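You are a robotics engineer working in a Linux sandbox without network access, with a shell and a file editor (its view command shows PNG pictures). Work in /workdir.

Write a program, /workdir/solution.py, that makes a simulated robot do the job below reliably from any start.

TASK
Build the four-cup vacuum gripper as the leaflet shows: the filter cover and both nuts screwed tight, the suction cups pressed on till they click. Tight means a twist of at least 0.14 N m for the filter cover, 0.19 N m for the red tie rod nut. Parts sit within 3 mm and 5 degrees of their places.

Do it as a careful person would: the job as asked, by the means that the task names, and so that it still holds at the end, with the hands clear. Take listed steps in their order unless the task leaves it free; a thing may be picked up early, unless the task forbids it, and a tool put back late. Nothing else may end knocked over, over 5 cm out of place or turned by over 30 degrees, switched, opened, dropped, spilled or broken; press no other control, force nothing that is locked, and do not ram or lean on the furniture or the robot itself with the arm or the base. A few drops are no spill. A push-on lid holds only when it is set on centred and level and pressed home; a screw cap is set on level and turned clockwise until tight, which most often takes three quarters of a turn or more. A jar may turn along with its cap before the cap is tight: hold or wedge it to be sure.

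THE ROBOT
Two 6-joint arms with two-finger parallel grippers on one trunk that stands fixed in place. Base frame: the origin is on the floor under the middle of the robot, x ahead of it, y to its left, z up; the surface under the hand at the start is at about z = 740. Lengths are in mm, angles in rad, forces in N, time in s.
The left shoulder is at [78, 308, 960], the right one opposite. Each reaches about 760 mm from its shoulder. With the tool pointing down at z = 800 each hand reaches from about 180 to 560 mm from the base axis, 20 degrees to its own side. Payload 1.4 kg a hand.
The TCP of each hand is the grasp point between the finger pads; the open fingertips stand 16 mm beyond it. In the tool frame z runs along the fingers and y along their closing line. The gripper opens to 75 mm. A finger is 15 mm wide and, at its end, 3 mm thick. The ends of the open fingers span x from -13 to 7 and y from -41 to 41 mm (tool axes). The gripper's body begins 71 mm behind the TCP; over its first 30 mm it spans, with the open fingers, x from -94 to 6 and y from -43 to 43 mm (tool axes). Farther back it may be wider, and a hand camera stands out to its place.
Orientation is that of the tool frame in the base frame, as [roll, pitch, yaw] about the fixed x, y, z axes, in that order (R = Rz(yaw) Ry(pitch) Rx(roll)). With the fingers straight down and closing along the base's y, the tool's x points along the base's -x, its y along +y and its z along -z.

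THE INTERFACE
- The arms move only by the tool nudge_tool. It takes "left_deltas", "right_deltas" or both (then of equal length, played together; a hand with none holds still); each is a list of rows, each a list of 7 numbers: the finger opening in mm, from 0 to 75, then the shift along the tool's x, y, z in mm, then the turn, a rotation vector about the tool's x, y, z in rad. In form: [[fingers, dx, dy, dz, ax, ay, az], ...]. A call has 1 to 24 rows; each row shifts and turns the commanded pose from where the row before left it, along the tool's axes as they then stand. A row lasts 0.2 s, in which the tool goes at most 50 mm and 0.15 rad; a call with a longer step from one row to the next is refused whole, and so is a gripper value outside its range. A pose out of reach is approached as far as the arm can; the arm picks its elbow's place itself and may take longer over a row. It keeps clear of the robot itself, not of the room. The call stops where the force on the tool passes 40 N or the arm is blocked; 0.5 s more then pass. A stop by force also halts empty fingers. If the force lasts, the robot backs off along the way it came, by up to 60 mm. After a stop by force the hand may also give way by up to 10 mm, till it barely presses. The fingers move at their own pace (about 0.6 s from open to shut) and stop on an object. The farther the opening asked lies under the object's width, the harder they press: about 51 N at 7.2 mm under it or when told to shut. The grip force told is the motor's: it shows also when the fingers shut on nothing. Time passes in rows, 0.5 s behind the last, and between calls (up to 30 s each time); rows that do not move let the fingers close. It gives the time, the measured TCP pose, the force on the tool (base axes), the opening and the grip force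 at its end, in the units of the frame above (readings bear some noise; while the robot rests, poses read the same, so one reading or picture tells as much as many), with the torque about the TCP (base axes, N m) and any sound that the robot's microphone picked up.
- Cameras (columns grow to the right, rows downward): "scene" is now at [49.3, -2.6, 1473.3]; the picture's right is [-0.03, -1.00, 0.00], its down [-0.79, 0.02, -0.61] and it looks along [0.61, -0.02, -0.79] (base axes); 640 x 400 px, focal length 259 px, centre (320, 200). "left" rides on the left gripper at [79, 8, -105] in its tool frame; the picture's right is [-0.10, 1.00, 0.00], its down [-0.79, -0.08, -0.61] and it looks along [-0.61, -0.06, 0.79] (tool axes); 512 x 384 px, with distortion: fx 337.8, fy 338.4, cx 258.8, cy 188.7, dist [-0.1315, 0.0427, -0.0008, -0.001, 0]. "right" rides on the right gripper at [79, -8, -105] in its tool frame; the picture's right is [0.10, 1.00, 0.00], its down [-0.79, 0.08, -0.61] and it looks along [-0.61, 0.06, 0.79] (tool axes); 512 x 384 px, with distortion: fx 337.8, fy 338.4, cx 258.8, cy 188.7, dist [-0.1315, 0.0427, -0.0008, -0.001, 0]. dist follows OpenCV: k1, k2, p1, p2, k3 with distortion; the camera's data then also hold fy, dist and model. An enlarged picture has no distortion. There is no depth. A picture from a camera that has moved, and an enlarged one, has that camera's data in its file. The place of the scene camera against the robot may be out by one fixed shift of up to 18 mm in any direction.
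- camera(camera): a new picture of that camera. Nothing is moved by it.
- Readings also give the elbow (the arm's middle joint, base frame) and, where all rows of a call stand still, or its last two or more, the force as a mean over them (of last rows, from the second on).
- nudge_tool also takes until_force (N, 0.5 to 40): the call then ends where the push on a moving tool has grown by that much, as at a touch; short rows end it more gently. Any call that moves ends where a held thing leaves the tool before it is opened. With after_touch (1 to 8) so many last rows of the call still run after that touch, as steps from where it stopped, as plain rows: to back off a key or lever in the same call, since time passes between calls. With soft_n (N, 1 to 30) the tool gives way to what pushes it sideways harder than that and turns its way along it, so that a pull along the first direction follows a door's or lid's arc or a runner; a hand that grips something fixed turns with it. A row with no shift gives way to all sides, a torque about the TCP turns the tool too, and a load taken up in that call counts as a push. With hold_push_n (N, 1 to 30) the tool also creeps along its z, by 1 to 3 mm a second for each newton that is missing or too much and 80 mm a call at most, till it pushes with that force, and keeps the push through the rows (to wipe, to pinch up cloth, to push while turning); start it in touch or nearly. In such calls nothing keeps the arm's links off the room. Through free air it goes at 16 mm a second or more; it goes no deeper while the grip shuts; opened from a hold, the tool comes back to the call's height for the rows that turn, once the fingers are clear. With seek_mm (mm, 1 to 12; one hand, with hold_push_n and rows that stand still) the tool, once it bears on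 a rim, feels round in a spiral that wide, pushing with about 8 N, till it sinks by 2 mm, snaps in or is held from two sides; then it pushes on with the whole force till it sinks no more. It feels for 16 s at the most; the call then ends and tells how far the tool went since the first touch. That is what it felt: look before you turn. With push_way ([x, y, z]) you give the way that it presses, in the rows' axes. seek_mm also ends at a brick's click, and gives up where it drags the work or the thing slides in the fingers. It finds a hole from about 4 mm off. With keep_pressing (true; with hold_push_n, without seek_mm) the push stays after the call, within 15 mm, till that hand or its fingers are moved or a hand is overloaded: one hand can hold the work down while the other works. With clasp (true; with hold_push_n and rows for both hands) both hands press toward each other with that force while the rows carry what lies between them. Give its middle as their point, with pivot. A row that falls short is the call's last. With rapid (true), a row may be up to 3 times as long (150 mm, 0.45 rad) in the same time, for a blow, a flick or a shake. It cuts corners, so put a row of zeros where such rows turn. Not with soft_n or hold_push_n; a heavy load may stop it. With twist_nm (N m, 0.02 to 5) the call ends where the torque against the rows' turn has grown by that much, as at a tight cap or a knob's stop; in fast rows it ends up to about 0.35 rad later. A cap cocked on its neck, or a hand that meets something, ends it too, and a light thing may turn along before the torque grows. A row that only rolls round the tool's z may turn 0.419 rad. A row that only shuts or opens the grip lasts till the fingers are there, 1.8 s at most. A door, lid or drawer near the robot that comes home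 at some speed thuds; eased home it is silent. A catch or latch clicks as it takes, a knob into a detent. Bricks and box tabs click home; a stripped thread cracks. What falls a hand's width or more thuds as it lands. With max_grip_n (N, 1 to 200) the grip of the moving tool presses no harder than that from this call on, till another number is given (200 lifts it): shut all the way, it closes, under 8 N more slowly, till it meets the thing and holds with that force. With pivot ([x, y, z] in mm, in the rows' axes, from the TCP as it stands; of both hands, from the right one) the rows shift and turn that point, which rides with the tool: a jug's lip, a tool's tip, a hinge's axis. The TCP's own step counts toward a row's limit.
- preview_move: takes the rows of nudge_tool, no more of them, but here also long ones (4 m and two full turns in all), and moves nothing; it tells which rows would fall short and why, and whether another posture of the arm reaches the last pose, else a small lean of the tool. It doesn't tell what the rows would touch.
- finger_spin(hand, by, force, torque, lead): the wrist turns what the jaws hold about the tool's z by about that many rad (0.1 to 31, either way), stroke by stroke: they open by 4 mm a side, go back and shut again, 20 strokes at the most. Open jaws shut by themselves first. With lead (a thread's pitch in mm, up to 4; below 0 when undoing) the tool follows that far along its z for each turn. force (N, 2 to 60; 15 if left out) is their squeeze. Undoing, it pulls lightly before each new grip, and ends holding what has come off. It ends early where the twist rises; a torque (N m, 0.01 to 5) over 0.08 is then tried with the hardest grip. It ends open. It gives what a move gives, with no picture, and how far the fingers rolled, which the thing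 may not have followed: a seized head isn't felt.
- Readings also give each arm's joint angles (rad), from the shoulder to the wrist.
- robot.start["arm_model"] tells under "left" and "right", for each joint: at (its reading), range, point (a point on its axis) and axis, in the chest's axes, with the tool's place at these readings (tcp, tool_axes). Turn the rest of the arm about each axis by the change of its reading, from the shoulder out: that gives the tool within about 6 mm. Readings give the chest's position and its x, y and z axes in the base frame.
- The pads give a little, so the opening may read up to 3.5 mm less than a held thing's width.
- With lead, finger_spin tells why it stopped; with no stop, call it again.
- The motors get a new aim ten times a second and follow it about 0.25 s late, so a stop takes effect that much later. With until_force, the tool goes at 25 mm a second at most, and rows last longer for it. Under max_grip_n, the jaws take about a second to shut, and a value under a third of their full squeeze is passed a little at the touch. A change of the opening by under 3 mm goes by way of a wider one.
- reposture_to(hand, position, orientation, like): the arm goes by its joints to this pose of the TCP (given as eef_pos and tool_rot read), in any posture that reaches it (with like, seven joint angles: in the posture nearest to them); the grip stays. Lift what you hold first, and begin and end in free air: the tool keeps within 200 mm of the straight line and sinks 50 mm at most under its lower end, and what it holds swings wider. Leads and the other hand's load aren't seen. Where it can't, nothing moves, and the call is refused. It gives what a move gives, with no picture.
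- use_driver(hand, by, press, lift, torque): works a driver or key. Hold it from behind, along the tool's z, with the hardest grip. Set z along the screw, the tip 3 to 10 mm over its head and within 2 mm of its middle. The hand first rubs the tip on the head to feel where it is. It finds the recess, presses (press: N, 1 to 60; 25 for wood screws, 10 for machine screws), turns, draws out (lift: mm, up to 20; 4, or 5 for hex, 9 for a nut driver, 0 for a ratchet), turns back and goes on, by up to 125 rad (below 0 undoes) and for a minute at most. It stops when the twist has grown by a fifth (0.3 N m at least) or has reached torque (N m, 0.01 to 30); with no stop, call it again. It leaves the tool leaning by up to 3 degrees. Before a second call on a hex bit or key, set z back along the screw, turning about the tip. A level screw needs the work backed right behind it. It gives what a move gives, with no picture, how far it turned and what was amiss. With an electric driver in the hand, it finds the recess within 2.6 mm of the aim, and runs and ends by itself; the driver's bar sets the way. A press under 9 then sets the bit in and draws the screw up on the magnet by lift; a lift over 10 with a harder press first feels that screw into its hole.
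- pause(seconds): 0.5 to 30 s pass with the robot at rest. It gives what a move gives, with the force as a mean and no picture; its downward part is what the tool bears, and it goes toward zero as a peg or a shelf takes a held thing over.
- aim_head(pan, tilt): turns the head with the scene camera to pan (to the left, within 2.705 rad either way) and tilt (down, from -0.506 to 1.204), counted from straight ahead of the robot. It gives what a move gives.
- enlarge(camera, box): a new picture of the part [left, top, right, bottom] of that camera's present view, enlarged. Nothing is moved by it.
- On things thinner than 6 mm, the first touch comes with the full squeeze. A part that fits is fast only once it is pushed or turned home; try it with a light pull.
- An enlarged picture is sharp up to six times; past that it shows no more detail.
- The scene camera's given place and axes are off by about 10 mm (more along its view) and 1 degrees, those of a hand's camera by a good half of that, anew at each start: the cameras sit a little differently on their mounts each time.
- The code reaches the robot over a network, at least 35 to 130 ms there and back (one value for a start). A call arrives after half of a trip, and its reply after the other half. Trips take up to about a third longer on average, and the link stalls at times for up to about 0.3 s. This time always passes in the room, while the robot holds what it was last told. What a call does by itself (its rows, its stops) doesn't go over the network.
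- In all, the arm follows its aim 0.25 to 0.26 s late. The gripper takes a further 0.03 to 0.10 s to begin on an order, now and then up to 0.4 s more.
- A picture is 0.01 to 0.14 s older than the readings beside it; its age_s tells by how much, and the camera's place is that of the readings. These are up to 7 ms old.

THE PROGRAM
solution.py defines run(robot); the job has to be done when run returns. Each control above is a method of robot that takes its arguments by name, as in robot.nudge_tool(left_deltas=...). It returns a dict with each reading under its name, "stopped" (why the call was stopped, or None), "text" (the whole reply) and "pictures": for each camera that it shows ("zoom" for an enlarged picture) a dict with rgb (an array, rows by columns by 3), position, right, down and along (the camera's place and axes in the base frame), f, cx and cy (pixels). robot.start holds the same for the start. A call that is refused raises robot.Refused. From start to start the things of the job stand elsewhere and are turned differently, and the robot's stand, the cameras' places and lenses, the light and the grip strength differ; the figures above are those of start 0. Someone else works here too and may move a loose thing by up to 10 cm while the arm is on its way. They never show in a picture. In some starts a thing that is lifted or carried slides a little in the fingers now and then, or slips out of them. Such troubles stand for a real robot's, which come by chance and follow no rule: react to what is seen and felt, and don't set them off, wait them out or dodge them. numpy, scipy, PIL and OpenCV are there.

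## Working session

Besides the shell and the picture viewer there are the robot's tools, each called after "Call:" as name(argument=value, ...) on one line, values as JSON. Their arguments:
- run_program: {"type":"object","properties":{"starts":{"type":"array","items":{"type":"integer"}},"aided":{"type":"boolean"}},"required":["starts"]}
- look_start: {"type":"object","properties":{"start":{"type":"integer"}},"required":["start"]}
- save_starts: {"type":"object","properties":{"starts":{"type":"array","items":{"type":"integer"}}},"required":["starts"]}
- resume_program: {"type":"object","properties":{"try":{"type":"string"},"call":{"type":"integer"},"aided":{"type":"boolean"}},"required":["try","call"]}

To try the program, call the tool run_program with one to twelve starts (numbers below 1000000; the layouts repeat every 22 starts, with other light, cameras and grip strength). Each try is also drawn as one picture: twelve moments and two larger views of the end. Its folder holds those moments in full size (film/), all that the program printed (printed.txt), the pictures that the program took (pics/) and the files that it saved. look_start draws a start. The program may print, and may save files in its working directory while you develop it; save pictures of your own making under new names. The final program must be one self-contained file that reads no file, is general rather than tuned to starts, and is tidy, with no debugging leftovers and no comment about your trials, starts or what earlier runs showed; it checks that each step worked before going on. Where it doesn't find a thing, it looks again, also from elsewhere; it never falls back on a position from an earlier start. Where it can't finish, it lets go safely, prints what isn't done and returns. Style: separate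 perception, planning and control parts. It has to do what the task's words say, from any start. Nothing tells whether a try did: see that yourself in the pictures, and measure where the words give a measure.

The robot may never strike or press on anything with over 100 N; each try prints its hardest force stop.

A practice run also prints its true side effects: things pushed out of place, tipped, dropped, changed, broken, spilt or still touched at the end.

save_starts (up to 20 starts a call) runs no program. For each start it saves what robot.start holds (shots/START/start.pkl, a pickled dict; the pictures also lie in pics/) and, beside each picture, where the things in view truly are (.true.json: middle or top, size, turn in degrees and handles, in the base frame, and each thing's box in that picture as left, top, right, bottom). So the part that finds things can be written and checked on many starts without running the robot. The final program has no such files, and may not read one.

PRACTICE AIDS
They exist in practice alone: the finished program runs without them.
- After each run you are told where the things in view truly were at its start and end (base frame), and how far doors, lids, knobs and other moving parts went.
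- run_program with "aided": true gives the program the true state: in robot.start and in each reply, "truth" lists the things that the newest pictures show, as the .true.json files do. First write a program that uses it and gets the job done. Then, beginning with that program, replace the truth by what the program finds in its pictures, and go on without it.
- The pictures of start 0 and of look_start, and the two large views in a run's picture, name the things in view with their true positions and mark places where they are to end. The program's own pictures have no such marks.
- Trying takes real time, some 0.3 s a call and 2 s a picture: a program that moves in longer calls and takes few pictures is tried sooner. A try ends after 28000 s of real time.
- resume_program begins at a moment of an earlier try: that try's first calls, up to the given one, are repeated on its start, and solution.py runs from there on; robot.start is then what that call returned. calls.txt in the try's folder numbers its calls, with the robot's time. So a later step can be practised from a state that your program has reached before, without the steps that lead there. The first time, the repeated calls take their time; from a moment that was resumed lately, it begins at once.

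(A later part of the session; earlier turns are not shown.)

```bash
cd /workdir; cat src/k_build.py; cat exp/hooks.py
```

```text
# ======================================================================================
# Control: the steps of the leaflet
# ======================================================================================

ATTEMPTS = 5
OFFSETS = [(0, 0), (0, 0), (2, 0), (-2, 0), (0, 2), (0, -2)]
MOST_STROKES = 40


class Builder(Handler):
    """Puts the parts in their places one after the other."""

    def __init__(self, robot):
        super().__init__(robot)
        self.to_do = list(SLOTS)

    def build(self):
        self.persist(self.get_ready)
        checkpoint(self, 'ready')  #dev
        self.persist(self.set_up_flange)
        self.fill_slots()

    def fill_slots(self):
        while self.to_do:
            slot = self.to_do[0]
            checkpoint(self, f'before {slot.kind.name} {slot.at[0]}')  #dev
            arm = self.persist(self.place, slot)
            if slot.kind.torque:
                checkpoint(self, f'screw {slot.kind.name} {arm.hand}')  #dev
                try:  #dev
                    self.persist(self.screw, arm, slot)  #dev
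                except Impasse:  #dev
                    say('SCREW GIVEN UP'); self.world.fill(slot)  #dev
                if 0:  #dev
                  self.persist(self.screw, arm, slot)
            self.to_do.remove(slot)
        checkpoint(self, 'end')  #dev

    def persist(self, step, *arguments):
        """Does a step; after a setback it frees the hands, looks at the table and does it again."""
        for attempt in range(ATTEMPTS):
            try:
                if attempt:
                    self.free_hands()
                    self.survey()
                return step(*arguments)
            except Setback as setback:
                say('SETBACK', setback)  #dev
                print(f'Setback: {setback}.')
        raise Impasse

    def set_up_flange(self):
        """Stands the flange where the hands can screw on it, after clearing that place."""
        world, world.site = self.world, None
        _, site, in_the_way = min(building_sites(world, self.models), key=lambda site: site[0], default=(None,) * 3)
        if site is None:
            raise Setback('there is no room to build in')
        say('SITE', site.pose.p, round(site.pose.yaw / RAD), [part.kind.name for part in in_the_way])  #dev
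        world.site = site.pose
        for part in in_the_way:
            if part in world.loose:
                self.set_aside(part)
        flange = self.put_down(*self.fetch([world.assembly], lambda planner: planner.seating_goals(site)))
        if norm(flange.pose.p - site.pose.p) > 12:
            raise Setback('the flange does not stand where it should')

    def find_assembly(self, arm, view=None):
        """Brings the pose of the assembly up to date with what a hand's camera sees."""
        assembly, view = self.world.assembly, view or arm.look()
        others = self.world.bodies(assembly) + ([arm.held.body] if arm.load else [])
        fit = sight_assembly(view, assembly, others)
        shot(self, arm, view, [(assembly.shape, fit.motion * assembly.pose)], others, 'assembly')  #dev
        say('assembly', round(fit.support, 2), fit.count, tw(assembly.pose, fit.motion * assembly.pose), versus(assembly.at(fit.motion * assembly.pose)))  #dev
        if fit.support < 0.42:
            raise Setback('the flange is not where it was')
        self.world.replace(assembly, assembly.at(fit.motion * assembly.pose))
        return fit.motion * assembly.pose

    def height_over_seat(self, arm, slot):
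        """How far over its seat a part that has been let go is seen, or None if it is not there."""
        world, view = self.world, arm.look()
        frame = self.find_assembly(arm, view)
        seated, others = Thing(slot.kind, frame * Pose(None, slot.at)), [(world.assembly_without(slot).shape, frame)]
        height, support = sight_height(view, seated, others, min(slot.depth, 20) + 3)
        shot(self, arm, view, [(seated.shape, seated.pose.shifted(height * UP))], others, 'verify')  #dev
        say('VERIFY', slot.kind.name, round(height, 1), round(support, 2), versus(seated))  #dev
        if slot.kind.torque and support > 0.5:
            world.fill(slot, max(height, 0.0))
        return height if support > 0.0 else None

    def place(self, slot):
        """Fetches a part and slides it into its place, starts it on its thread or presses it on; gives the arm."""
        world, kind = self.world, slot.kind
        if not world.parts(kind):
            self.search(kind)
        arm, grip = self.fetch(world.parts(kind), lambda planner: planner.seating_goals(world.seat(slot), slot.depth))
        join = self.start_thread if kind.torque else self.press_on if kind is CUP else self.slide_in
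        self.hover(arm, slot, grip)
        for x, y in OFFSETS:
            seated = self.line_up(arm, slot, grip)
            along = unit(seated.R[:, 0] * (1, 1, 0))
            seated = seated.shifted(x * along + y * np.cross(UP, along))
            arm.descend(seated.shifted(slot.depth * UP), (9, 5.5, 2.5))
            say('before', x, y, tw(seated.shifted(slot.depth * UP), arm.pose))  #dev
            if join(arm, slot, grip, seated):
                break
            self.check_hold(arm)
            arm.relax()
            arm.move(arm.pose.shifted((seated.p[2] + slot.depth + 14 - arm.pose.p[2]) * UP), 5, -kind.weight)
            if not kind.round:
                self.hover(arm, slot, grip)
        else:
            raise Setback(f'the {kind.name} does not go into its place')
        self.check_hold(arm)
        arm.relax()
        world.fill(slot, max(0.0, arm.pose.p[2] - seated.p[2]) if kind.torque else 0.0)
        self.let_go(arm, grip.opening, max(HOVER, slot.depth - 20))
        self.height_over_seat(arm, slot)
        return arm

    def hover(self, arm, slot, grip):
        """Brings the load over its place; a bar stays aside, where it does not hide the assembly."""
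        mouth = grip.pose.shifted(slot.depth * UP)
        if slot.kind.round:
            self.go(arm, arm.joints(mouth.shifted(30 * UP)))
            arm.move(seating_pose(arm.load, slot, self.find_assembly(arm), grip.pose).shifted((slot.depth + 14) * UP))
        else:
            asides = [mouth.shifted(mouth.R @ (50, side, 0) * (1, 1, 0) + 45 * UP) for side in (-55, 55)]
            self.go(arm, max((arm.model.joints(pose) for pose in asides), key=joint_slack))

    def line_up(self, arm, slot, grip):
        """Looks at the assembly and the load, and gives the tool pose that seats it."""
        frame = self.find_assembly(arm)
        self.inspect(arm)
        seated = seating_pose(arm.load, slot, frame, grip.pose)
        if not slot.kind.round:
            arm.move(seated.shifted((slot.depth + 25) * UP), 10)
        return seated

    def slide_in(self, arm, slot, grip, seated):
        """Taps the load into the mouth of its place, or feels for that, and slides it down."""
        def left_to_go():
            return arm.pose.p[2] - seated.p[2]

        arm.move(seated.shifted((slot.depth - 6) * UP), 2)
        say('  tap', tw(seated, arm.pose), arm.read('wrist_force'))  #dev
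        if left_to_go() > slot.depth - 4:
            arm.seek(3.0)
            say('  seek', tw(seated, arm.pose), arm.read('wrist_force'), first_line(self))  #dev
            if left_to_go() > slot.depth - 4:
                return False
        rise = self.planner().rise(arm.hand, seated, grip.opening)
        rise = min(rise, slot.kind.free_fall) if rise > 2 else 0.0
        arm.move(Pose(seated.R, (*arm.pose.p[:2], seated.p[2] + rise)), 6, 0.0 if rise else 1.5)
        if left_to_go() > rise + 2.5:
            arm.press(7.0)
        say('  SHORT', slot.kind.name, round(rise, 1), tw(seated, arm.pose), arm.read('wrist_force'))  #dev
        return left_to_go() < rise + 3.5

    def turning_grips(self, arm, slot):
        world = self.world
        planner = Planner(world, self.models, world.things(world.assembly) + [world.assembly_without(slot)])
        return planner.turning_range(world.seat(slot), arm.hand)

    def start_thread(self, arm, slot, grip, seated):
        """Sets the load on its thread, gives it a first turn and tries with a light pull whether it has taken."""
        arm.move(seated.shifted((slot.depth - 8) * UP), 2)
        say('  tap', tw(seated, arm.pose), arm.read('wrist_force'))  #dev
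        if arm.pose.p[2] - seated.p[2] > slot.depth - 0.7:
            arm.seek(2.5)
            say('  seek', tw(seated, arm.pose), arm.read('wrist_force'), first_line(self))  #dev
        arm.move(Pose(seated.R, arm.pose.p), push=0.0)
        span = max(3, len(self.turning_grips(arm, slot)) - 1) * DIRECTIONS[1]
        arm.roll(arm.pose.turned_about(rot_z(-span), arm.held.pose.p), 0.08, 4.0)
        say('  turned', round(span / RAD), tw(seated, arm.pose), arm.read('wrist_force'), arm.twist, first_line(self))  #dev
        arm.relax()
        low = arm.pose
        arm.move(low.shifted(7 * UP))
        lifted = arm.pose.p[2] - low.p[2]
        say('  pull', tw(low, arm.pose), arm.read('wrist_force'))  #dev
        arm.move(low, onward=True)
        return lifted < 2.5

    def press_on(self, arm, slot, grip, seated):
        """Sets a cup on its stud and presses harder and harder till it clicks."""
        clicks = self.rig.clicks
        arm.move(seated.shifted((slot.depth - 8) * UP), 2)
        say('  tap', tw(seated, arm.pose), arm.read('wrist_force'), first_line(self))  #dev
        arm.seek(2.5)
        say('  seek', tw(seated, arm.pose), arm.read('wrist_force'), first_line(self))  #dev
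        arm.move(Pose(seated.R, arm.pose.p), push=0.0)
        arm.grip(0.0, max_grip_n=60.0)
        for push in range(6, 31, 4):
            if self.rig.clicks > clicks:
                break
            arm.press(push)
            say('  press', push, tw(seated, arm.pose), arm.read('wrist_force'), arm.width, first_line(self))  #dev
        return self.rig.clicks > clicks or True

    def regrip(self, arm, slot, squeeze):
        """Grips a part on its thread at the start of a stroke; gives its axis point and the angle of the stroke."""
        for _ in range(2):
            run = self.turning_grips(arm, slot)
            if len(run) < 3:
                raise Setback(f'the hand has no room to turn the {slot.kind.name}')
            if norm(arm.pose.twist_to(run[0].pose)[:3]) > 25:
                self.go(arm, arm.joints(run[0].pose.shifted(HOVER * UP)))
                self.find_assembly(arm)
        arm.roll(run[0].pose, 0.13, 0.0)
        seat = self.world.seat(slot).pose.p
        self.height_over_seat(arm, slot)
        shift = (self.world.seat(slot).pose.p - seat) * (1, 1, 0)
        if norm(arm.pose.p - run[0].pose.p - shift) > 1.5:
            arm.move(run[0].pose.shifted(shift))
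        arm.grip(0.0, max_grip_n=squeeze)
        if abs(arm.width - slot.kind.grip[1]) > 4:
            self.let_go(arm, slot.kind.grip[1] + 11)
            raise Setback(f'the fingers missed the {slot.kind.name}')
        return arm.pose(PAD), (len(run) - 1) * DIRECTIONS[1]

    def screw(self, arm, slot):
        """Turns a part down its thread, stroke by stroke, and tightens it once it resists."""
        resists, push, arm.opening = False, 9.0, slot.kind.grip[1] + 11
        for _ in range(MOST_STROKES):
            axis, span = self.regrip(arm, slot, 45.0 if resists else 15.0)
            start, tight = arm.pose, False
            if resists:
                twist = self.tighten(arm, slot, [start.turned_about(rot_z(-angle), axis) for angle in np.arange(0.07, span, 0.07)], push)
                resists, tight = twist > 0.12, twist > 1.35 * slot.kind.torque
                push = min(push + 4 * resists, 21.0)
            else:
                resists = arm.roll(start.turned_about(rot_z(-span), axis), 0.1, 2.5, twist_nm=0.1) or arm.twist > 0.12
                say('stroke', round(span / RAD), tw(start, arm.pose), arm.twist, first_line(self))  #dev
            arm.relax()
            arm.grip(slot.kind.grip[1] + 11)
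            if tight:
                self.let_go(arm, arm.opening)
                self.height_over_seat(arm, slot)
                self.world.fill(slot)
                return
        self.let_go(arm, arm.opening)
        raise Setback(f'the {slot.kind.name} does not get tight')

    def tighten(self, arm, slot, poses, push):
        """Turns in small steps, pressing down so that the flange stays put; gives the twist that was reached."""
        arm.press(push)
        twists = []
        for pose in poses:
            arm.play([arm.joints(pose)] * 2, onward=True)
            twists.append(arm.twist)
            if np.mean(twists[-3:]) > slot.kind.torque + 0.11 or np.sum(np.greater(twists, 0.16)) > 5:
                break
        say('TIGHTEN', push, np.array(twists), tw(poses[len(twists) - 1], arm.pose), first_line(self))  #dev
        return np.mean(twists[-3:])

    def finish(self):
        """Leaves both hands empty and clear, and tells what is not done."""
        try:
            self.free_hands()
            for arm in self.arms.values():
                self.park(arm)
        except Setback as setback:
            print(f'The hands could not be parked: {setback}.')
        left = [slot.kind.name for slot in self.to_do]
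        print('Not done: ' + ', '.join(left) + '.' if left else 'The vacuum gripper is built.')


def seating_pose(load, slot, frame, near):
    """The tool pose, turned no more than need be from a given one, that has a load in its place."""
    held = near * load.pose
    if slot.kind.round:
        R = turn_onto(held.axis, frame.axis) @ held.R
    else:
        R = max((frame.R, frame.R @ rot_z(math.pi)), key=lambda R: R[:, 0] @ held.R[:, 0])
    return Pose(R, frame(slot.at)) * load.pose.inv()


def run(robot):
    builder = Builder(robot)
    try:
        builder.build()
    except Impasse:
        print('This step has failed too often.')
    builder.finish()


# ---------------- development hooks ----------------
import pickle, time, base64, zlib
np.set_printoptions(precision=2, suppress=True, linewidth=200)
_LOG = open('log.txt', 'a')
CALLS = [0]
NOW = [0.0]
TRUTH = []
def say(*a):
    print(f'[{CALLS[0]} {NOW[0]:.0f}s]', *a, file=_LOG, flush=True)
_call = Rig.call
LIMIT = [2500]
def _logged(self, name, **k):
    if NOW[0] > LIMIT[0]:
        LIMIT[0] += 150; say('TIME LIMIT'); raise Impasse
    try:
        r = _call(self, name, **k)
    except Setback as e:
        CALLS[0] += 1; say('REFUSED', name, e); raise
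    CALLS[0] += 1; NOW[0] = r.get('time_s', NOW[0])
    for t in r.get('truth', []) if name in ('enlarge', 'camera') else []: TRUTH.append((CALLS[0], t))
    if name not in ('enlarge', 'camera'):
        opts = {a: b for a, b in k.items() if 'deltas' not in a}
        h = 'left' if 'left_deltas' in k or k.get('hand') == 'left' else 'right'
        lines = [l for l in r['text'].split('\n') if l and 'joints allow' not in l and not l.startswith(('left_', 'right_', 'time_s', 'chest', 'head pan'))]
        if h + '_eef_pos' in r:
            print(f'[{CALLS[0]} {NOW[0]:.1f}]', name[:5], h[0], len(k.get(h + '_deltas', [])), opts or '', 'p', r[h + '_eef_pos'], 'F', r.get(h + '_mean force', r[h + '_wrist_force']), 'T', r[h + '_ft_torque'],
                  'w', r[h + '_grip_width'], r[h + '_finger_force'], lines or '', file=open('moves.txt', 'a'))
    return r
Rig.call = _logged
KINDS = {k.name: k for k in BOARDS + [LEAFLET, FLANGE, CARRIER, KEEPER] + list(ROUND_KINDS)}
def _p(p): return (p.R, p.p)
def _t(t): return t and (t.kind.name, _p(t.pose))
def _T(t): return t and Thing(KINDS[t[0]], Pose(*t[1]))
def state_of(job):
    w = job.world
    return dict(calls=CALLS[0], site=w.site and _p(w.site), close=[t in w.seen_close for t in w.loose], table=(_p(w.table.frame), w.table.half), scene=_p(w.scene_pose), things=[_t(t) for t in w.boards + [w.leaflet, w.assembly] + w.loose], filled=[SLOTS.index(s) for s in w.filled], over=list(w.filled.values()),
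                arms={h: dict(values=a.model.values, sightings=[(q, _p(s), W) for q, s, W in a.model.sightings], seat=(_p(a.model.seat_seen), a.model.seat_weight),
                              push=a.push, hold=a.hold and (_t(a.hold.thing), a.hold.hand, (a.hold.channel[1], 0, 0, 0.0, a.hold.place), _p(a.hold.pose), a.hold.opening, a.hold.cost), balance=a.balance, opening=a.opening, load=_t(a.load), lens={k: v for k, v in a.lens.items() if k != 'rgb'}) for h, a in job.arms.items()})
def restore_world(w, d):
    w.table = Table.__new__(Table); w.table.frame, w.table.half = Pose(*d['table'][0]), d['table'][1]; w.scene_pose = Pose(*d['scene'])
    T = [_T(t) for t in d['things']]; w.boards, w.leaflet, w.assembly, w.loose = T[:2], T[2], T[3], T[4:]
    w.site = d.get('site') and Pose(*d['site']); w.seen_close = [t for t, c in zip(w.loose, d.get('close', [])) if c]
    for k, h in zip(d['filled'], d.get('over', [0.0] * 20)): w.fill(SLOTS[k], h)
    return w
def restore_model(m, a):
    m.adopt(a['values']); m.sightings = [(q, Pose(*s), W) for q, s, W in a['sightings']]; m.seat_seen, m.seat_weight = Pose(*a['seat'][0]), a['seat'][1]
    return m
def resumed(cls, robot, blob):
    d = pickle.loads(zlib.decompress(base64.b64decode(blob)))
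    if 'left_eef_pos' not in robot.start:
        robot.start = robot.pause(seconds=0.5); d['calls'] += 1
    robot.start = dict(robot.start, pictures={h: d['arms'][h]['lens'] for h in SIDE})
    job = cls(robot); restore_world(job.world, d); CALLS[0] = d['calls']; job.to_do = SLOTS[len(job.world.filled):]
    for h, a in d['arms'].items():
        arm = job.arms[h]; restore_model(arm.model, a); arm.balance, arm.opening, arm.load = a['balance'], a['opening'], _T(a['load']); arm.push = a.get('push', 0.0); h = a.get('hold'); arm.hold = h and Grip(_T(h[0]), h[1], Hold(*h[2]), Pose(*h[3]), h[4], h[5])
    return job
def checkpoint(job, label):
    pickle.dump(state_of(job), open(f'state_{CALLS[0]:04d}.pkl', 'wb')); say('CHECKPOINT', label)
def shot(job, arm, view, bodies, others, label):
    im = (255 * np.clip(view.rgb / np.percentile(view.rgb, 99.5), 0, 1) ** .8).astype(np.uint8); im = cv2.resize(im, None, fx=2, fy=2, interpolation=cv2.INTER_CUBIC)
    if bodies:
        for p in (Outline(view, bodies, others, 3).pixels + .5) * 2 - .5: im[int(round(p[1])), int(round(p[0]))] = (255, 0, 255)
    cv2.imwrite(f'v{CALLS[0]:04d}_{label}.jpg', im[..., ::-1], [1, 88])
    pickle.dump(dict(state=state_of(job), hand=arm.hand, q=arm.q, width=arm.width, picture=view.picture, pose=_p(view.pose)), open(f'v{CALLS[0]:04d}_{label}.pkl', 'wb'))
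def tw(a, b):
    t = a.twist_to(b); return f'{t[:3].round(2)} {(t[3:] / RAD).round(1)}'
def truth(*names):
    return [(t['name'][-7:], t['centre'], t['yaw'], t['tilt'], t['foot_top_z']) for c, t in TRUTH if c == CALLS[0] and any(n in t['name'] for n in names)]
def desc(g): return f"{g.hand[0]}{g.channel[1] or ''} dir{round(azimuth(-g.pose.R[:,0])/RAD)} lean{round(slant_of(g.pose.R.T@UP)/RAD)} sl{round(g.slant/RAD)} op{g.opening:.0f}"
def first_line(job): return job.rig.reading['text'].split('time_s')[0].strip().replace('\n', ' | ')[:230]
def versus(thing):
    key = {'carrier bar': 'carrier', 'keeper bar': 'keeper', 'filter element': 'element'}.get(thing.kind.name, thing.kind.name.split()[-1])
    m = thing.pose(thing.kind.shape.middle)
    c = [t for k, t in TRUTH if k == CALLS[0] and key in t['name'] and (key != 'cup' or 'suction' in t['name'])]
    if not c: return ''
    t = min(c, key=lambda t: norm(vec(*t['centre']) - m))
    return f"TRUE{(vec(*t['centre']) - m).round(1)} tilt{t['tilt']} yaw{t['yaw']}"
def overview(job, view):
    im = (255 * np.clip(view.rgb / np.percentile(view.rgb, 99.5), 0, 1) ** .8).astype(np.uint8)
    for p in Outline(view, job.world.bodies(), (), 3).pixels: im[int(round(p[1])), int(round(p[0]))] = (255, 0, 255)
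    cv2.imwrite(f'v{CALLS[0]:04d}_scan.jpg', im[..., ::-1], [1, 88])
    pic = dict(view.picture, rgb=view.picture['rgb'].astype(np.float16))
    pickle.dump(dict(state=state_of(job), picture=pic), open(f'v{CALLS[0]:04d}_scan.pkl', 'wb'))
    w = job.world; say('SURVEY missing', [(k.name, w.missing(k)) for k in ROUND_KINDS + (CARRIER, KEEPER) if w.missing(k)], versus(w.assembly))
```

```bash
cd /workdir; cat src/f_calibrate.py src/g_world.py; cat tmp/mock.py
```

```text
# ======================================================================================
# Perception: where the hands and their cameras truly are
# ======================================================================================

class ArmModel:
    """Takes the joint readings of an arm to the true poses of its tool and its camera. It learns the
    joints' zero errors, their sag under weight, the place of the arm and the seat of the camera."""

    ZEROS, PLACE, SAG, SEAT = slice(0, 6), slice(6, 12), slice(12, 16), slice(16, 22)
    USUAL = np.r_[np.zeros(12), 0.0, 0.0, 0.09, 0.13, np.zeros(6)]
    SPREAD = np.r_[0.02, 0.03, 0.03, 0.05, 0.04, 0.05, [22] * 3, [0.02] * 3, 0.02, 0.02, 0.04, 0.04, [4] * 3, [0.008] * 3]
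    ROUGHNESS = vec(0.6, 0.6, 0.6, 0.003, 0.003, 0.003)
    GAZE = Pose(None, (0, 0, 230))

    def __init__(self, hand):
        self.hand = hand
        self.forget()

    def forget(self):
        self.sightings, self.seat_seen, self.seat_weight = [], nominal_mount(self.hand), np.zeros((6, 6))
        self.adopt(self.USUAL)

    def adopt(self, values):
        self.values = values
        self.place = Pose(None, shoulder(self.hand)).nudged(values[self.PLACE]) * Pose(None, -shoulder(self.hand))
        self.mount = nominal_mount(self.hand).nudged(values[self.SEAT])

    def bend(self, q):
        """How far the joints truly stand from their readings."""
        frames = arm_frames(self.hand, q)
        weight_at = frames[-1]((-40, 0, -90))
        axes = [frames[1].R[:, 1]] * 3 + [SIDE[self.hand] * frames[4].R[:, 0]]
        levers = [axis[1] * (weight_at - frame.p)[0] - axis[0] * (weight_at - frame.p)[1]
                  for axis, frame in zip(axes, frames[1:5])]
        return self.values[self.ZEROS] + np.r_[0, self.values[self.SAG] * levers / 1000, 0]

    def tool(self, q):
        return self.place * tool_pose(self.hand, q + self.bend(q))

    def camera(self, q):
        return self.tool(q) * self.mount

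    def joints(self, pose):
        """The readings at which the tool has this pose; NaN if there are none."""
        local = self.place.inv() * pose
        true = joints_for(self.hand, local.R, local.p)
        return true - self.bend(true - self.bend(true))

    def rough_joints(self, R, p):
        """As joints, for a stack of poses and without the sag."""
        back = self.place.inv()
        return joints_for(self.hand, back.R @ R, back(p)) - self.values[self.ZEROS]

    def learn_seat(self, mount, information):
        self.seat_seen, self.seat_weight = mount, np.linalg.cholesky(information + 1e-9 * np.eye(6)).T
        self.refit()

    def learn(self, q, camera, information):
        """Enters a camera pose that was measured at these readings, with its information about the gaze point."""
        spread = np.linalg.inv(information + 1e-6 * np.eye(6)) + np.diag(self.ROUGHNESS ** 2)
        self.sightings.append((q, camera * self.GAZE, np.linalg.cholesky(np.linalg.inv(spread)).T))
        self.refit()

    def misfits(self):
        return [weight @ (self.camera(q) * self.GAZE).twist_to(seen) for q, seen, weight in self.sightings]

    def refit(self):
        def residuals(x):
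            self.adopt(self.USUAL + x * self.SPREAD)
            softened = [m / (1 + m @ m / 25) ** 0.25 for m in self.misfits()]
            return np.concatenate([x, self.seat_weight @ self.mount.twist_to(self.seat_seen)] + softened)

        residuals(least_squares(residuals, (self.values - self.USUAL) / self.SPREAD, method='lm', ftol=1e-4).x)


def camera_shifted(view, shift):
    """The pose of a camera that has been turned so that its picture moves by so many pixels."""
    return Pose(turn_onto(view.rays(view.centre + shift), view.rays(view.centre)) @ view.pose.R, view.pose.p)


def locate_camera(view, landmarks, others, lost):
    """The fit that puts the camera of a view right among known bodies. If it is lost, it first
    slides and turns their image over the picture."""
    if lost:
        evidence, start, tries = Evidence(view, 4), view.pose, []
        for roll in np.arange(-6, 6.1, 1.5) * RAD:
            evidence.view.pose = start * Pose(rot_z(roll))
            worth, _, shift = evidence.slide(landmarks, 20, 0.3)
            tries.append((worth, camera_shifted(evidence.view, shift)))
        view.pose = max(tries, key=lambda t: t[0])[1]
    for reaches in ((16, 12, 10, 8, 6, 5) if lost else (8, 6, 4), (4, 3, 2, 2)):
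        gaze = view.pose * ArmModel.GAZE
        fit = fit_edges([view], landmarks, others, reaches, pose_prior(12, 0.05), gaze.p)
        view.pose = fit.motion.inv() * view.pose
    return fit


def locate_fingers(shots, mount):
    """The seat of a hand's camera from (picture, opening) pairs in which the fingers stand out against
    the table: its pose in the tool frame, the information about it, and the share of edges that agree."""
    views = [(View(picture, mount), [(finger_shape(opening), Pose())]) for picture, opening in shots]
    evidence = Evidence(views[0][0], 1)
    shift = evidence.slide(views[0][1], 40, 20.0)[2]
    seat = mount.shifted(140 * (evidence.view.rays(evidence.view.centre) - evidence.view.rays(evidence.view.centre + shift)))
    prior = pose_prior(4, 0.008)
    for reach in (10, 8, 6, 4, 3, 2, 2, 2):
        rows = []
        for view, fingers in views:
            view.pose = seat
            outline = Outline(view, fingers)
            rows.append((-edge_jacobian(view, outline, seat.p), *find_edges(view, outline, reach)))
        step, information, support = solve_edges(rows, reach, prior, mount.twist_to(seat))
        seat = seat.nudged(step)
    return seat, information, support


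# ======================================================================================
# Perception: the state of the table
# ======================================================================================

ROUND_KINDS = (FILTER, COVER, SPACER, SPRING, PLUNGER, NUT, CUP)
TABLE_POINTS = np.array([(x, y, TABLE_Z) for x in range(280, 700, 15) for y in range(-600, 700, 15)], float)


class Setback(Exception):
    """A step did not work out; it may be tried again."""


class Impasse(Exception):
    """A step has been tried often enough."""


class World:
    """What is known of the table: its top, the leaflet, the boards, the assembly and the loose parts."""

    def __init__(self):
        self.table, self.leaflet, self.scene_pose = None, None, None
        self.boards, self.loose, self.seen_close, self.filled, self.site = [], [], [], {}, None
        self.assembly, self.carried = Thing(FLANGE, Pose(None, TABLE_Z * UP)), False

    def things(self, *without):
        standing = self.boards + [self.leaflet] + [self.assembly] * (not self.carried) + self.loose
        return [thing for thing in standing if thing not in without]

    def bodies(self, *without):
        return bodies_of(self.things(*without))

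    def wanted(self, kind):
        return sum(slot.kind is kind and slot not in self.filled for slot in SLOTS)

    def fill(self, slot, height=0.0):
        """Enters a part as being in its place, so far over its seat."""
        self.filled[slot] = height
        self.assembly = self.assembly_without(None)

    def vacate(self, slot):
        self.filled.pop(slot, None)
        self.assembly = self.assembly_without(None)

    def assembly_without(self, slot):
        shape = Shape().join(FLANGE.shape, (0, 0, 0))
        for other, over in self.filled.items():
            if other is not slot:
                shape.join(other.kind.shape, other.at + over * UP)
        return Thing(FLANGE, self.assembly.pose, shape)

    def seat(self, slot):
        return Thing(slot.kind, self.assembly.pose * Pose(None, slot.at))

    def forget(self, thing):
        self.loose = [other for other in self.loose if other is not thing]

    def remove(self, thing):
        self.forget(thing)
        self.carried = thing is self.assembly

    def add(self, thing):
        if thing.kind is FLANGE:
            self.assembly, self.carried = thing.at(Pose(rot_z(thing.pose.yaw), (*thing.pose.p[:2], TABLE_Z))), False
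            return self.assembly
        self.loose.append(thing)
        self.seen_close.append(thing)
        return thing

    def replace(self, old, new):
        self.remove(old)
        return self.add(new)

    def read(self, picture, pose):
        """Finds everything anew in a picture of the whole table. What a hand has seen from close by is kept,
        and so is what was known before and may only be hidden now."""
        view = View(picture, self.scene_pose or pose)
        view = View(picture, view.pose, table_balance(view, TABLE_POINTS))
        table = self.table or Table(view)
        evidence = Evidence(view, 4, [], table)
        leaflet = self.leaflet or best_match(evidence, Thing(LEAFLET, Pose()), [
            table.frame * Pose(rot_z(yaw * RAD), (450, 0, 0)) for yaw in range(-20, 21, 5)], 120)
        boards = [find_large(evidence, Thing(kind, Pose(None, TABLE_Z * UP)), np.arange(-48, 49, 6) * RAD, 1)
                  for kind in BOARDS]
        if leaflet:
            evidence.paint(leaflet.body)
        assembly = find_large(evidence, self.assembly, self.assembly.pose.yaw + np.arange(-90, 90, 6) * RAD)
        if None in boards + [assembly, leaflet]:
            raise Setback('the flange, a board or the leaflet is not in view')
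        if self.scene_pose is None:
            start = view.pose
            for _ in range(2):
                view.pose = level_camera(view, boards + [assembly])
            foot = view.on_level(View(picture, start).project(leaflet.pose.p), TABLE_Z)
            self.leaflet = refined(view, leaflet.at(Pose(leaflet.pose.R, foot)))
            self.scene_pose, self.table, self.boards, self.assembly = view.pose, Table(view), boards, assembly
        else:
            self.boards, self.assembly = [refined(view, board) for board in boards], refined(view, assembly)
        former, self.carried = self.loose, False
        self.loose = [thing for thing in former if thing in self.seen_close]
        evidence = Evidence(view, 4, self.bodies(), self.table)
        for kind in (CARRIER, KEEPER):
            bar = self.missing(kind) and find_large(evidence, Thing(kind, Pose(None, (TABLE_Z + 6) * UP)), np.arange(0, 180, 6) * RAD)
            if bar:
                self.loose.append(sight_bar(evidence, bar, self.bodies(), self.boards, 0.5).thing)
                evidence.paint(self.loose[-1].body)
        self.add_round_parts(view, 0.5)
        for thing in former:
            if self.missing(thing.kind) and all(norm(thing.middle - other.middle) > 15 for other in self.loose):
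                self.loose.append(thing)
        return view

    def parts(self, kind):
        return [thing for thing in self.loose if thing.kind is kind]

    def missing(self, kind):
        return self.wanted(kind) - len(self.parts(kind))

    def add_round_parts(self, view, height_error):
        """Enters the likeliest of the parts in a view that are still missing."""
        kinds = [kind for kind in ROUND_KINDS if self.missing(kind)]
        evidence = Evidence(view, 2, self.bodies(), self.table)
        for sighting in find_round_parts(evidence, kinds, self.bodies(), self.boards, height_error):
            if self.missing(sighting.thing.kind):
                self.loose.append(sighting.thing)


def sight_part(view, thing, world):
    """The sighting of a thing in a close view of the place where it should be; a round one may have tipped over."""
    others = world.bodies(thing)
    evidence = Evidence(view, 2 ** max(1, round(math.log2(view.scale(thing.middle) / 0.9))), others)
    guess = thing.at(evidence.match(*thing.body, 15)[2])
    if thing.kind in (CARRIER, KEEPER):
        return sight_bar(evidence, guess, others, world.boards, 1.5)
    guesses = [guess]
    if thing.kind.round:
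        other = explain_blob(evidence, view.project(guess.middle), [thing.kind], others, world.boards, 1.0)
        guesses += [other.thing] if other else []
    return max((Sighting(guess, evidence, others, 1.0, (16, 8, 6, 4, 3, 2, 2)) for guess in guesses), key=lambda s: s.worth)


def sight_assembly(view, assembly, others):
    """The fit of the assembly to a view; whatever is amiss with the model of the arm becomes part of its pose."""
    near = fit_edges([view], [assembly.body], others, (12, 8, 6, 4, 3, 2, 2), pose_prior((3, 3, 0.8), (0.004, 0.004, 0.02)))
    far = fit_edges([view], [assembly.body], others, (32, 32, 24, 16, 12, 8, 6, 4, 3, 2, 2), pose_prior((8, 8, 0.8), (0.004, 0.004, 0.1)))
    return far if far.support > near.support + 0.03 else near


def sight_load(view, held, tool, others):
    """The pose of a part that is pinched between the fingers, and the share of its edges that agree. Rings
    are easily taken for one another, so shifts are tried first. A spring shows too little of its height and tilt."""
    shift, turn = ((0.8, 0.3, 0.1), vec(0.002, 0.003, 0.002)) if held.kind is SPRING else ((0.8, 0.4, 0.8), vec(0.03, 0.04, 0.01))

    def fitted(pose, reaches, prior):
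        fit = fit_edges([view], [(held.shape, pose)], others, reaches, prior, tool(PAD))
        return fit.motion * pose, fit.support

    tries = [fitted(held.pose.shifted(x * tool.R[:, 0]), (8, 6, 4, 3), pose_prior(shift, turn / 4, tool.R))
             for x in (0, -1.2, 1.2, -2.4, 2.4, -3.6, 3.6)]
    pose = max(tries, key=lambda t: t[1] - 0.005 * norm(t[0].p - held.pose.p))[0]
    near = fitted(pose, (4, 3, 2, 2), pose_prior(shift, turn, tool.R))
    far = fitted(held.pose, (32, 24, 16, 12, 8, 6, 4, 3, 2, 2), 0.2 * pose_prior(shift, turn, tool.R))
    return far if far[1] > near[1] + 0.05 else near


def sight_height(view, seated, others, most):
    """How far over its seat a part is seen, and the share of its edges that agree with that."""
    prior, tries = pose_prior((0.4, 0.4, 1.5), (0.01, 0.01, 0.01)), []
    for height in np.arange(0, most, 2.5):
        pose = seated.pose.shifted(height * UP)
        fit = fit_edges([view], [(seated.shape, pose)], others, (6, 4, 3, 2), prior)
        tries.append(((fit.motion * pose).p[2] - seated.pose.p[2], fit.support))
    return max(tries, key=lambda t: t[1])
import dev, sys, time, traceback
from dev import *
from tmp.scan import load_world
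G=dev.__dict__; LOG=[]
def desc(g): return f"{g.hand[0]}{g.channel[1] or ''} d{round(azimuth(-g.pose.R[:,0])/RAD)} l{round(slant_of(g.pose.R.T@UP)/RAD)} s{round(g.slant/RAD)} o{g.opening:.0f}"
G.update(say=lambda *a: LOG.append(' '.join(map(str,a))) if a[0] in ('PLAN','SETBACK','HINDRANCE','SITE','BAD') else None, shot=lambda *a:None, checkpoint=lambda *a:None, tw=lambda *a:'', versus=lambda *a:'', first_line=lambda *a:'', desc=desc, overview=lambda *a:None)
say=G['say']
class Fake:
    class Refused(Exception): pass
    def __init__(s):
        s.t=0; s.n=0; s.pose={h:tool_pose(h,vec(0.1,0.3,1.5,1.3,1.57,0.1)) for h in SIDE}; s.start=s.reply(); s.start['pictures']={h:None for h in SIDE}
    def reply(s):
        r=dict(stopped=None,text='')
        for h,p in s.pose.items():
            r.update({h+'_eef_pos':p.p,h+'_tool_rot':Rotation.from_matrix(p.R).as_euler('xyz'),h+'_wrist_force':[0,0,0],h+'_ft_torque':[0,0,0],h+'_joint angles':[0]*7})
        return r
    def nudge_tool(s,**k):
        h='left' if 'left_deltas' in k else 'right'; rows=k[h+'_deltas']; s.t+=.6+.2*len(rows); s.n+=1; worst=9
        for r in rows:
            if norm(r[1:4])>50 or norm(r[4:])>.15 or not 0<=r[0]<=75: raise s.Refused(str(np.round(r,2)))
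            s.pose[h]=s.pose[h]*Pose(rot(r[4:]),r[1:4]); worst=min(worst,joint_slack(joints_for(h,s.pose[h].R,s.pose[h].p)))
        if worst<-0.05: say('BAD','slack',round(worst,2),traceback.extract_stack()[-5].name,traceback.extract_stack()[-6].name)
        return s.reply()
G['giving']=lambda *a: np.zeros(6)
Arm.width=property(lambda a: a.opening if a.opening>0 else a.fake)
Arm.twist=property(lambda a: 0.4)
class Mock(Builder):
    def survey(s):
        for arm in s.arms.values(): s.park(arm)
        s.world.carried=False
    def get_ready(s): s.survey()
    def search(s,kind):
        say('BAD','search',kind.name); s.world.loose.append(Thing(kind,Pose(None,(685,-268,740))))
    def sight(s,arm,thing): s.rig.robot.n+=7; return s.world.replace(thing,thing.at(thing.pose))
    def take(s,thing,grip): s.arms[grip.hand].fake=grip.place[1]; return super().take(thing,grip)
    def inspect(s,arm): s.rig.robot.n+=7
    def find_assembly(s,arm,view=None): s.rig.robot.n+=7; return s.world.assembly.pose
    def height_over_seat(s,arm,slot):
        s.rig.robot.n+=7
        if slot.kind.torque: s.world.fill(slot,slot.depth-1)
        return 0.0
    def start_thread(s,*a): super().start_thread(*a); return True
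    def regrip(s,arm,slot,squeeze): arm.fake=slot.kind.grip[1]; return super().regrip(arm,slot,squeeze)
def mock(k,verbose=False):
    LOG.clear(); t0=time.time(); r=Fake(); b=Mock(r); b.world=load_world(k); G['print']=lambda *a:None
    try: b.build()
    except Impasse: pass
    except Exception: LOG.append('BAD '+traceback.format_exc()[-700:])
    b.finish()
    short=[l for l in LOG if not l.startswith('PLAN')]; plans=[l for l in LOG if l.startswith('PLAN')]
    print(k,'left',len(b.to_do),'sim',round(r.t),'cpu',round(time.time()-t0),'legs',len(plans),'maxcost',max(float(l.split()[-2]) for l in plans) if plans else None,'|',' | '.join(LOG if verbose else dict.fromkeys(short)).replace('| PLAN','\n   PLAN'),flush=True)
    return b
if __name__=='__main__':
    for k in sys.argv[1:]:
        if k!='-v': mock(int(k),'-v' in sys.argv)
```

```bash
cd /workdir; cat tmp/ed.py; cat mk.sh rs.sh; cat dev.py | head -40; ls -d */ | head -30; ls runs 2>/dev/null | tail -5; ls exp
```

```text
def sub(f,a,b,n=1):
    s=open(f).read(); assert a in s,(f,a); open(f,'w').write(s.replace(a,b) if n==0 else s.replace(a,b,n))
def cut(f,a,b,new):
    s=open(f).read(); i=s.index(a); j=s.index(b,i) if b else len(s); open(f,'w').write(s[:i]+new+s[j:])
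#!/bin/bash
cat "$@" > /workdir/solution.py
#!/bin/bash
# rs.sh state.pkl exp.py : builds a solution that resumes from a state
cd /workdir; cat src/*.py exp/hooks.py > solution.py
python3 -c "
import sys,zlib,base64;print('BLOB=',repr(base64.b64encode(zlib.compress(open('$1','rb').read())).decode()))" >> solution.py
shift; cat "$@" >> solution.py
import sys,pickle,glob,os,time
import numpy as np
np.set_printoptions(precision=2,suppress=True,linewidth=200)
for _f in sorted(glob.glob('/workdir/src/*.py')):
    exec(compile(open(_f).read(),_f,'exec'),globals())
from mont import mont
def load(run): return pickle.load(open(f'/workdir/runs/{run}/log.pkl','rb'))
def readpose(r,h): return Pose(Rotation.from_euler('xyz', r[h+'_tool_rot']).as_matrix(), r[h+'_eef_pos'])
def readq(r,h): return np.delete(np.array(r[h+'_joint angles']),2)
def campose(p): return Pose(Rotation.from_matrix(np.c_[p['right'],p['down'],p['along']]).as_matrix(),p['position'])
def draw(view,bodies,others=(),z=1,g=.8,im=None,col=(255,0,255)):
    if im is None:
        im=(255*np.clip(view.rgb/np.percentile(view.rgb,99.5),0,1)**g).astype(np.uint8); im=cv2.resize(im,None,fx=z,fy=z,interpolation=cv2.INTER_CUBIC)
    if bodies:
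        o=Outline(view,bodies,others,3)
        for p in (o.pixels+.5)*z-.5: im[int(round(p[1])),int(round(p[0]))]=col
    return im
import io
_h=open('/workdir/exp/hooks.py').read()
exec(_h[_h.index('KINDS = {'):_h.index('def resumed')])
def rec(f):
    d=pickle.load(open(f,'rb')); w=restore_world(World(),d['state']); a=d['state']['arms'][d['hand']]; m=restore_model(ArmModel(d['hand']),a)
    v=View(d['picture'],Pose(*d['pose']),a['balance'],[(hand_shape(d['width'],0.7),m.mount.inv())])
    return w,m,v,d,_T(a['load'])
__pycache__/
exp/
pics/
runs/
shots/
src/
start0/
tmp/
022_start6
022_start7
023_start5
023_start7
024_start5
common.py
e1.py
e10.py
e11.py
e12.py
e13.py
e14.py
e15.py
e2.py
e3.py
e4.py
e5.py
e6.py
e7.py
e8.py
e9.py
hooks.py
```

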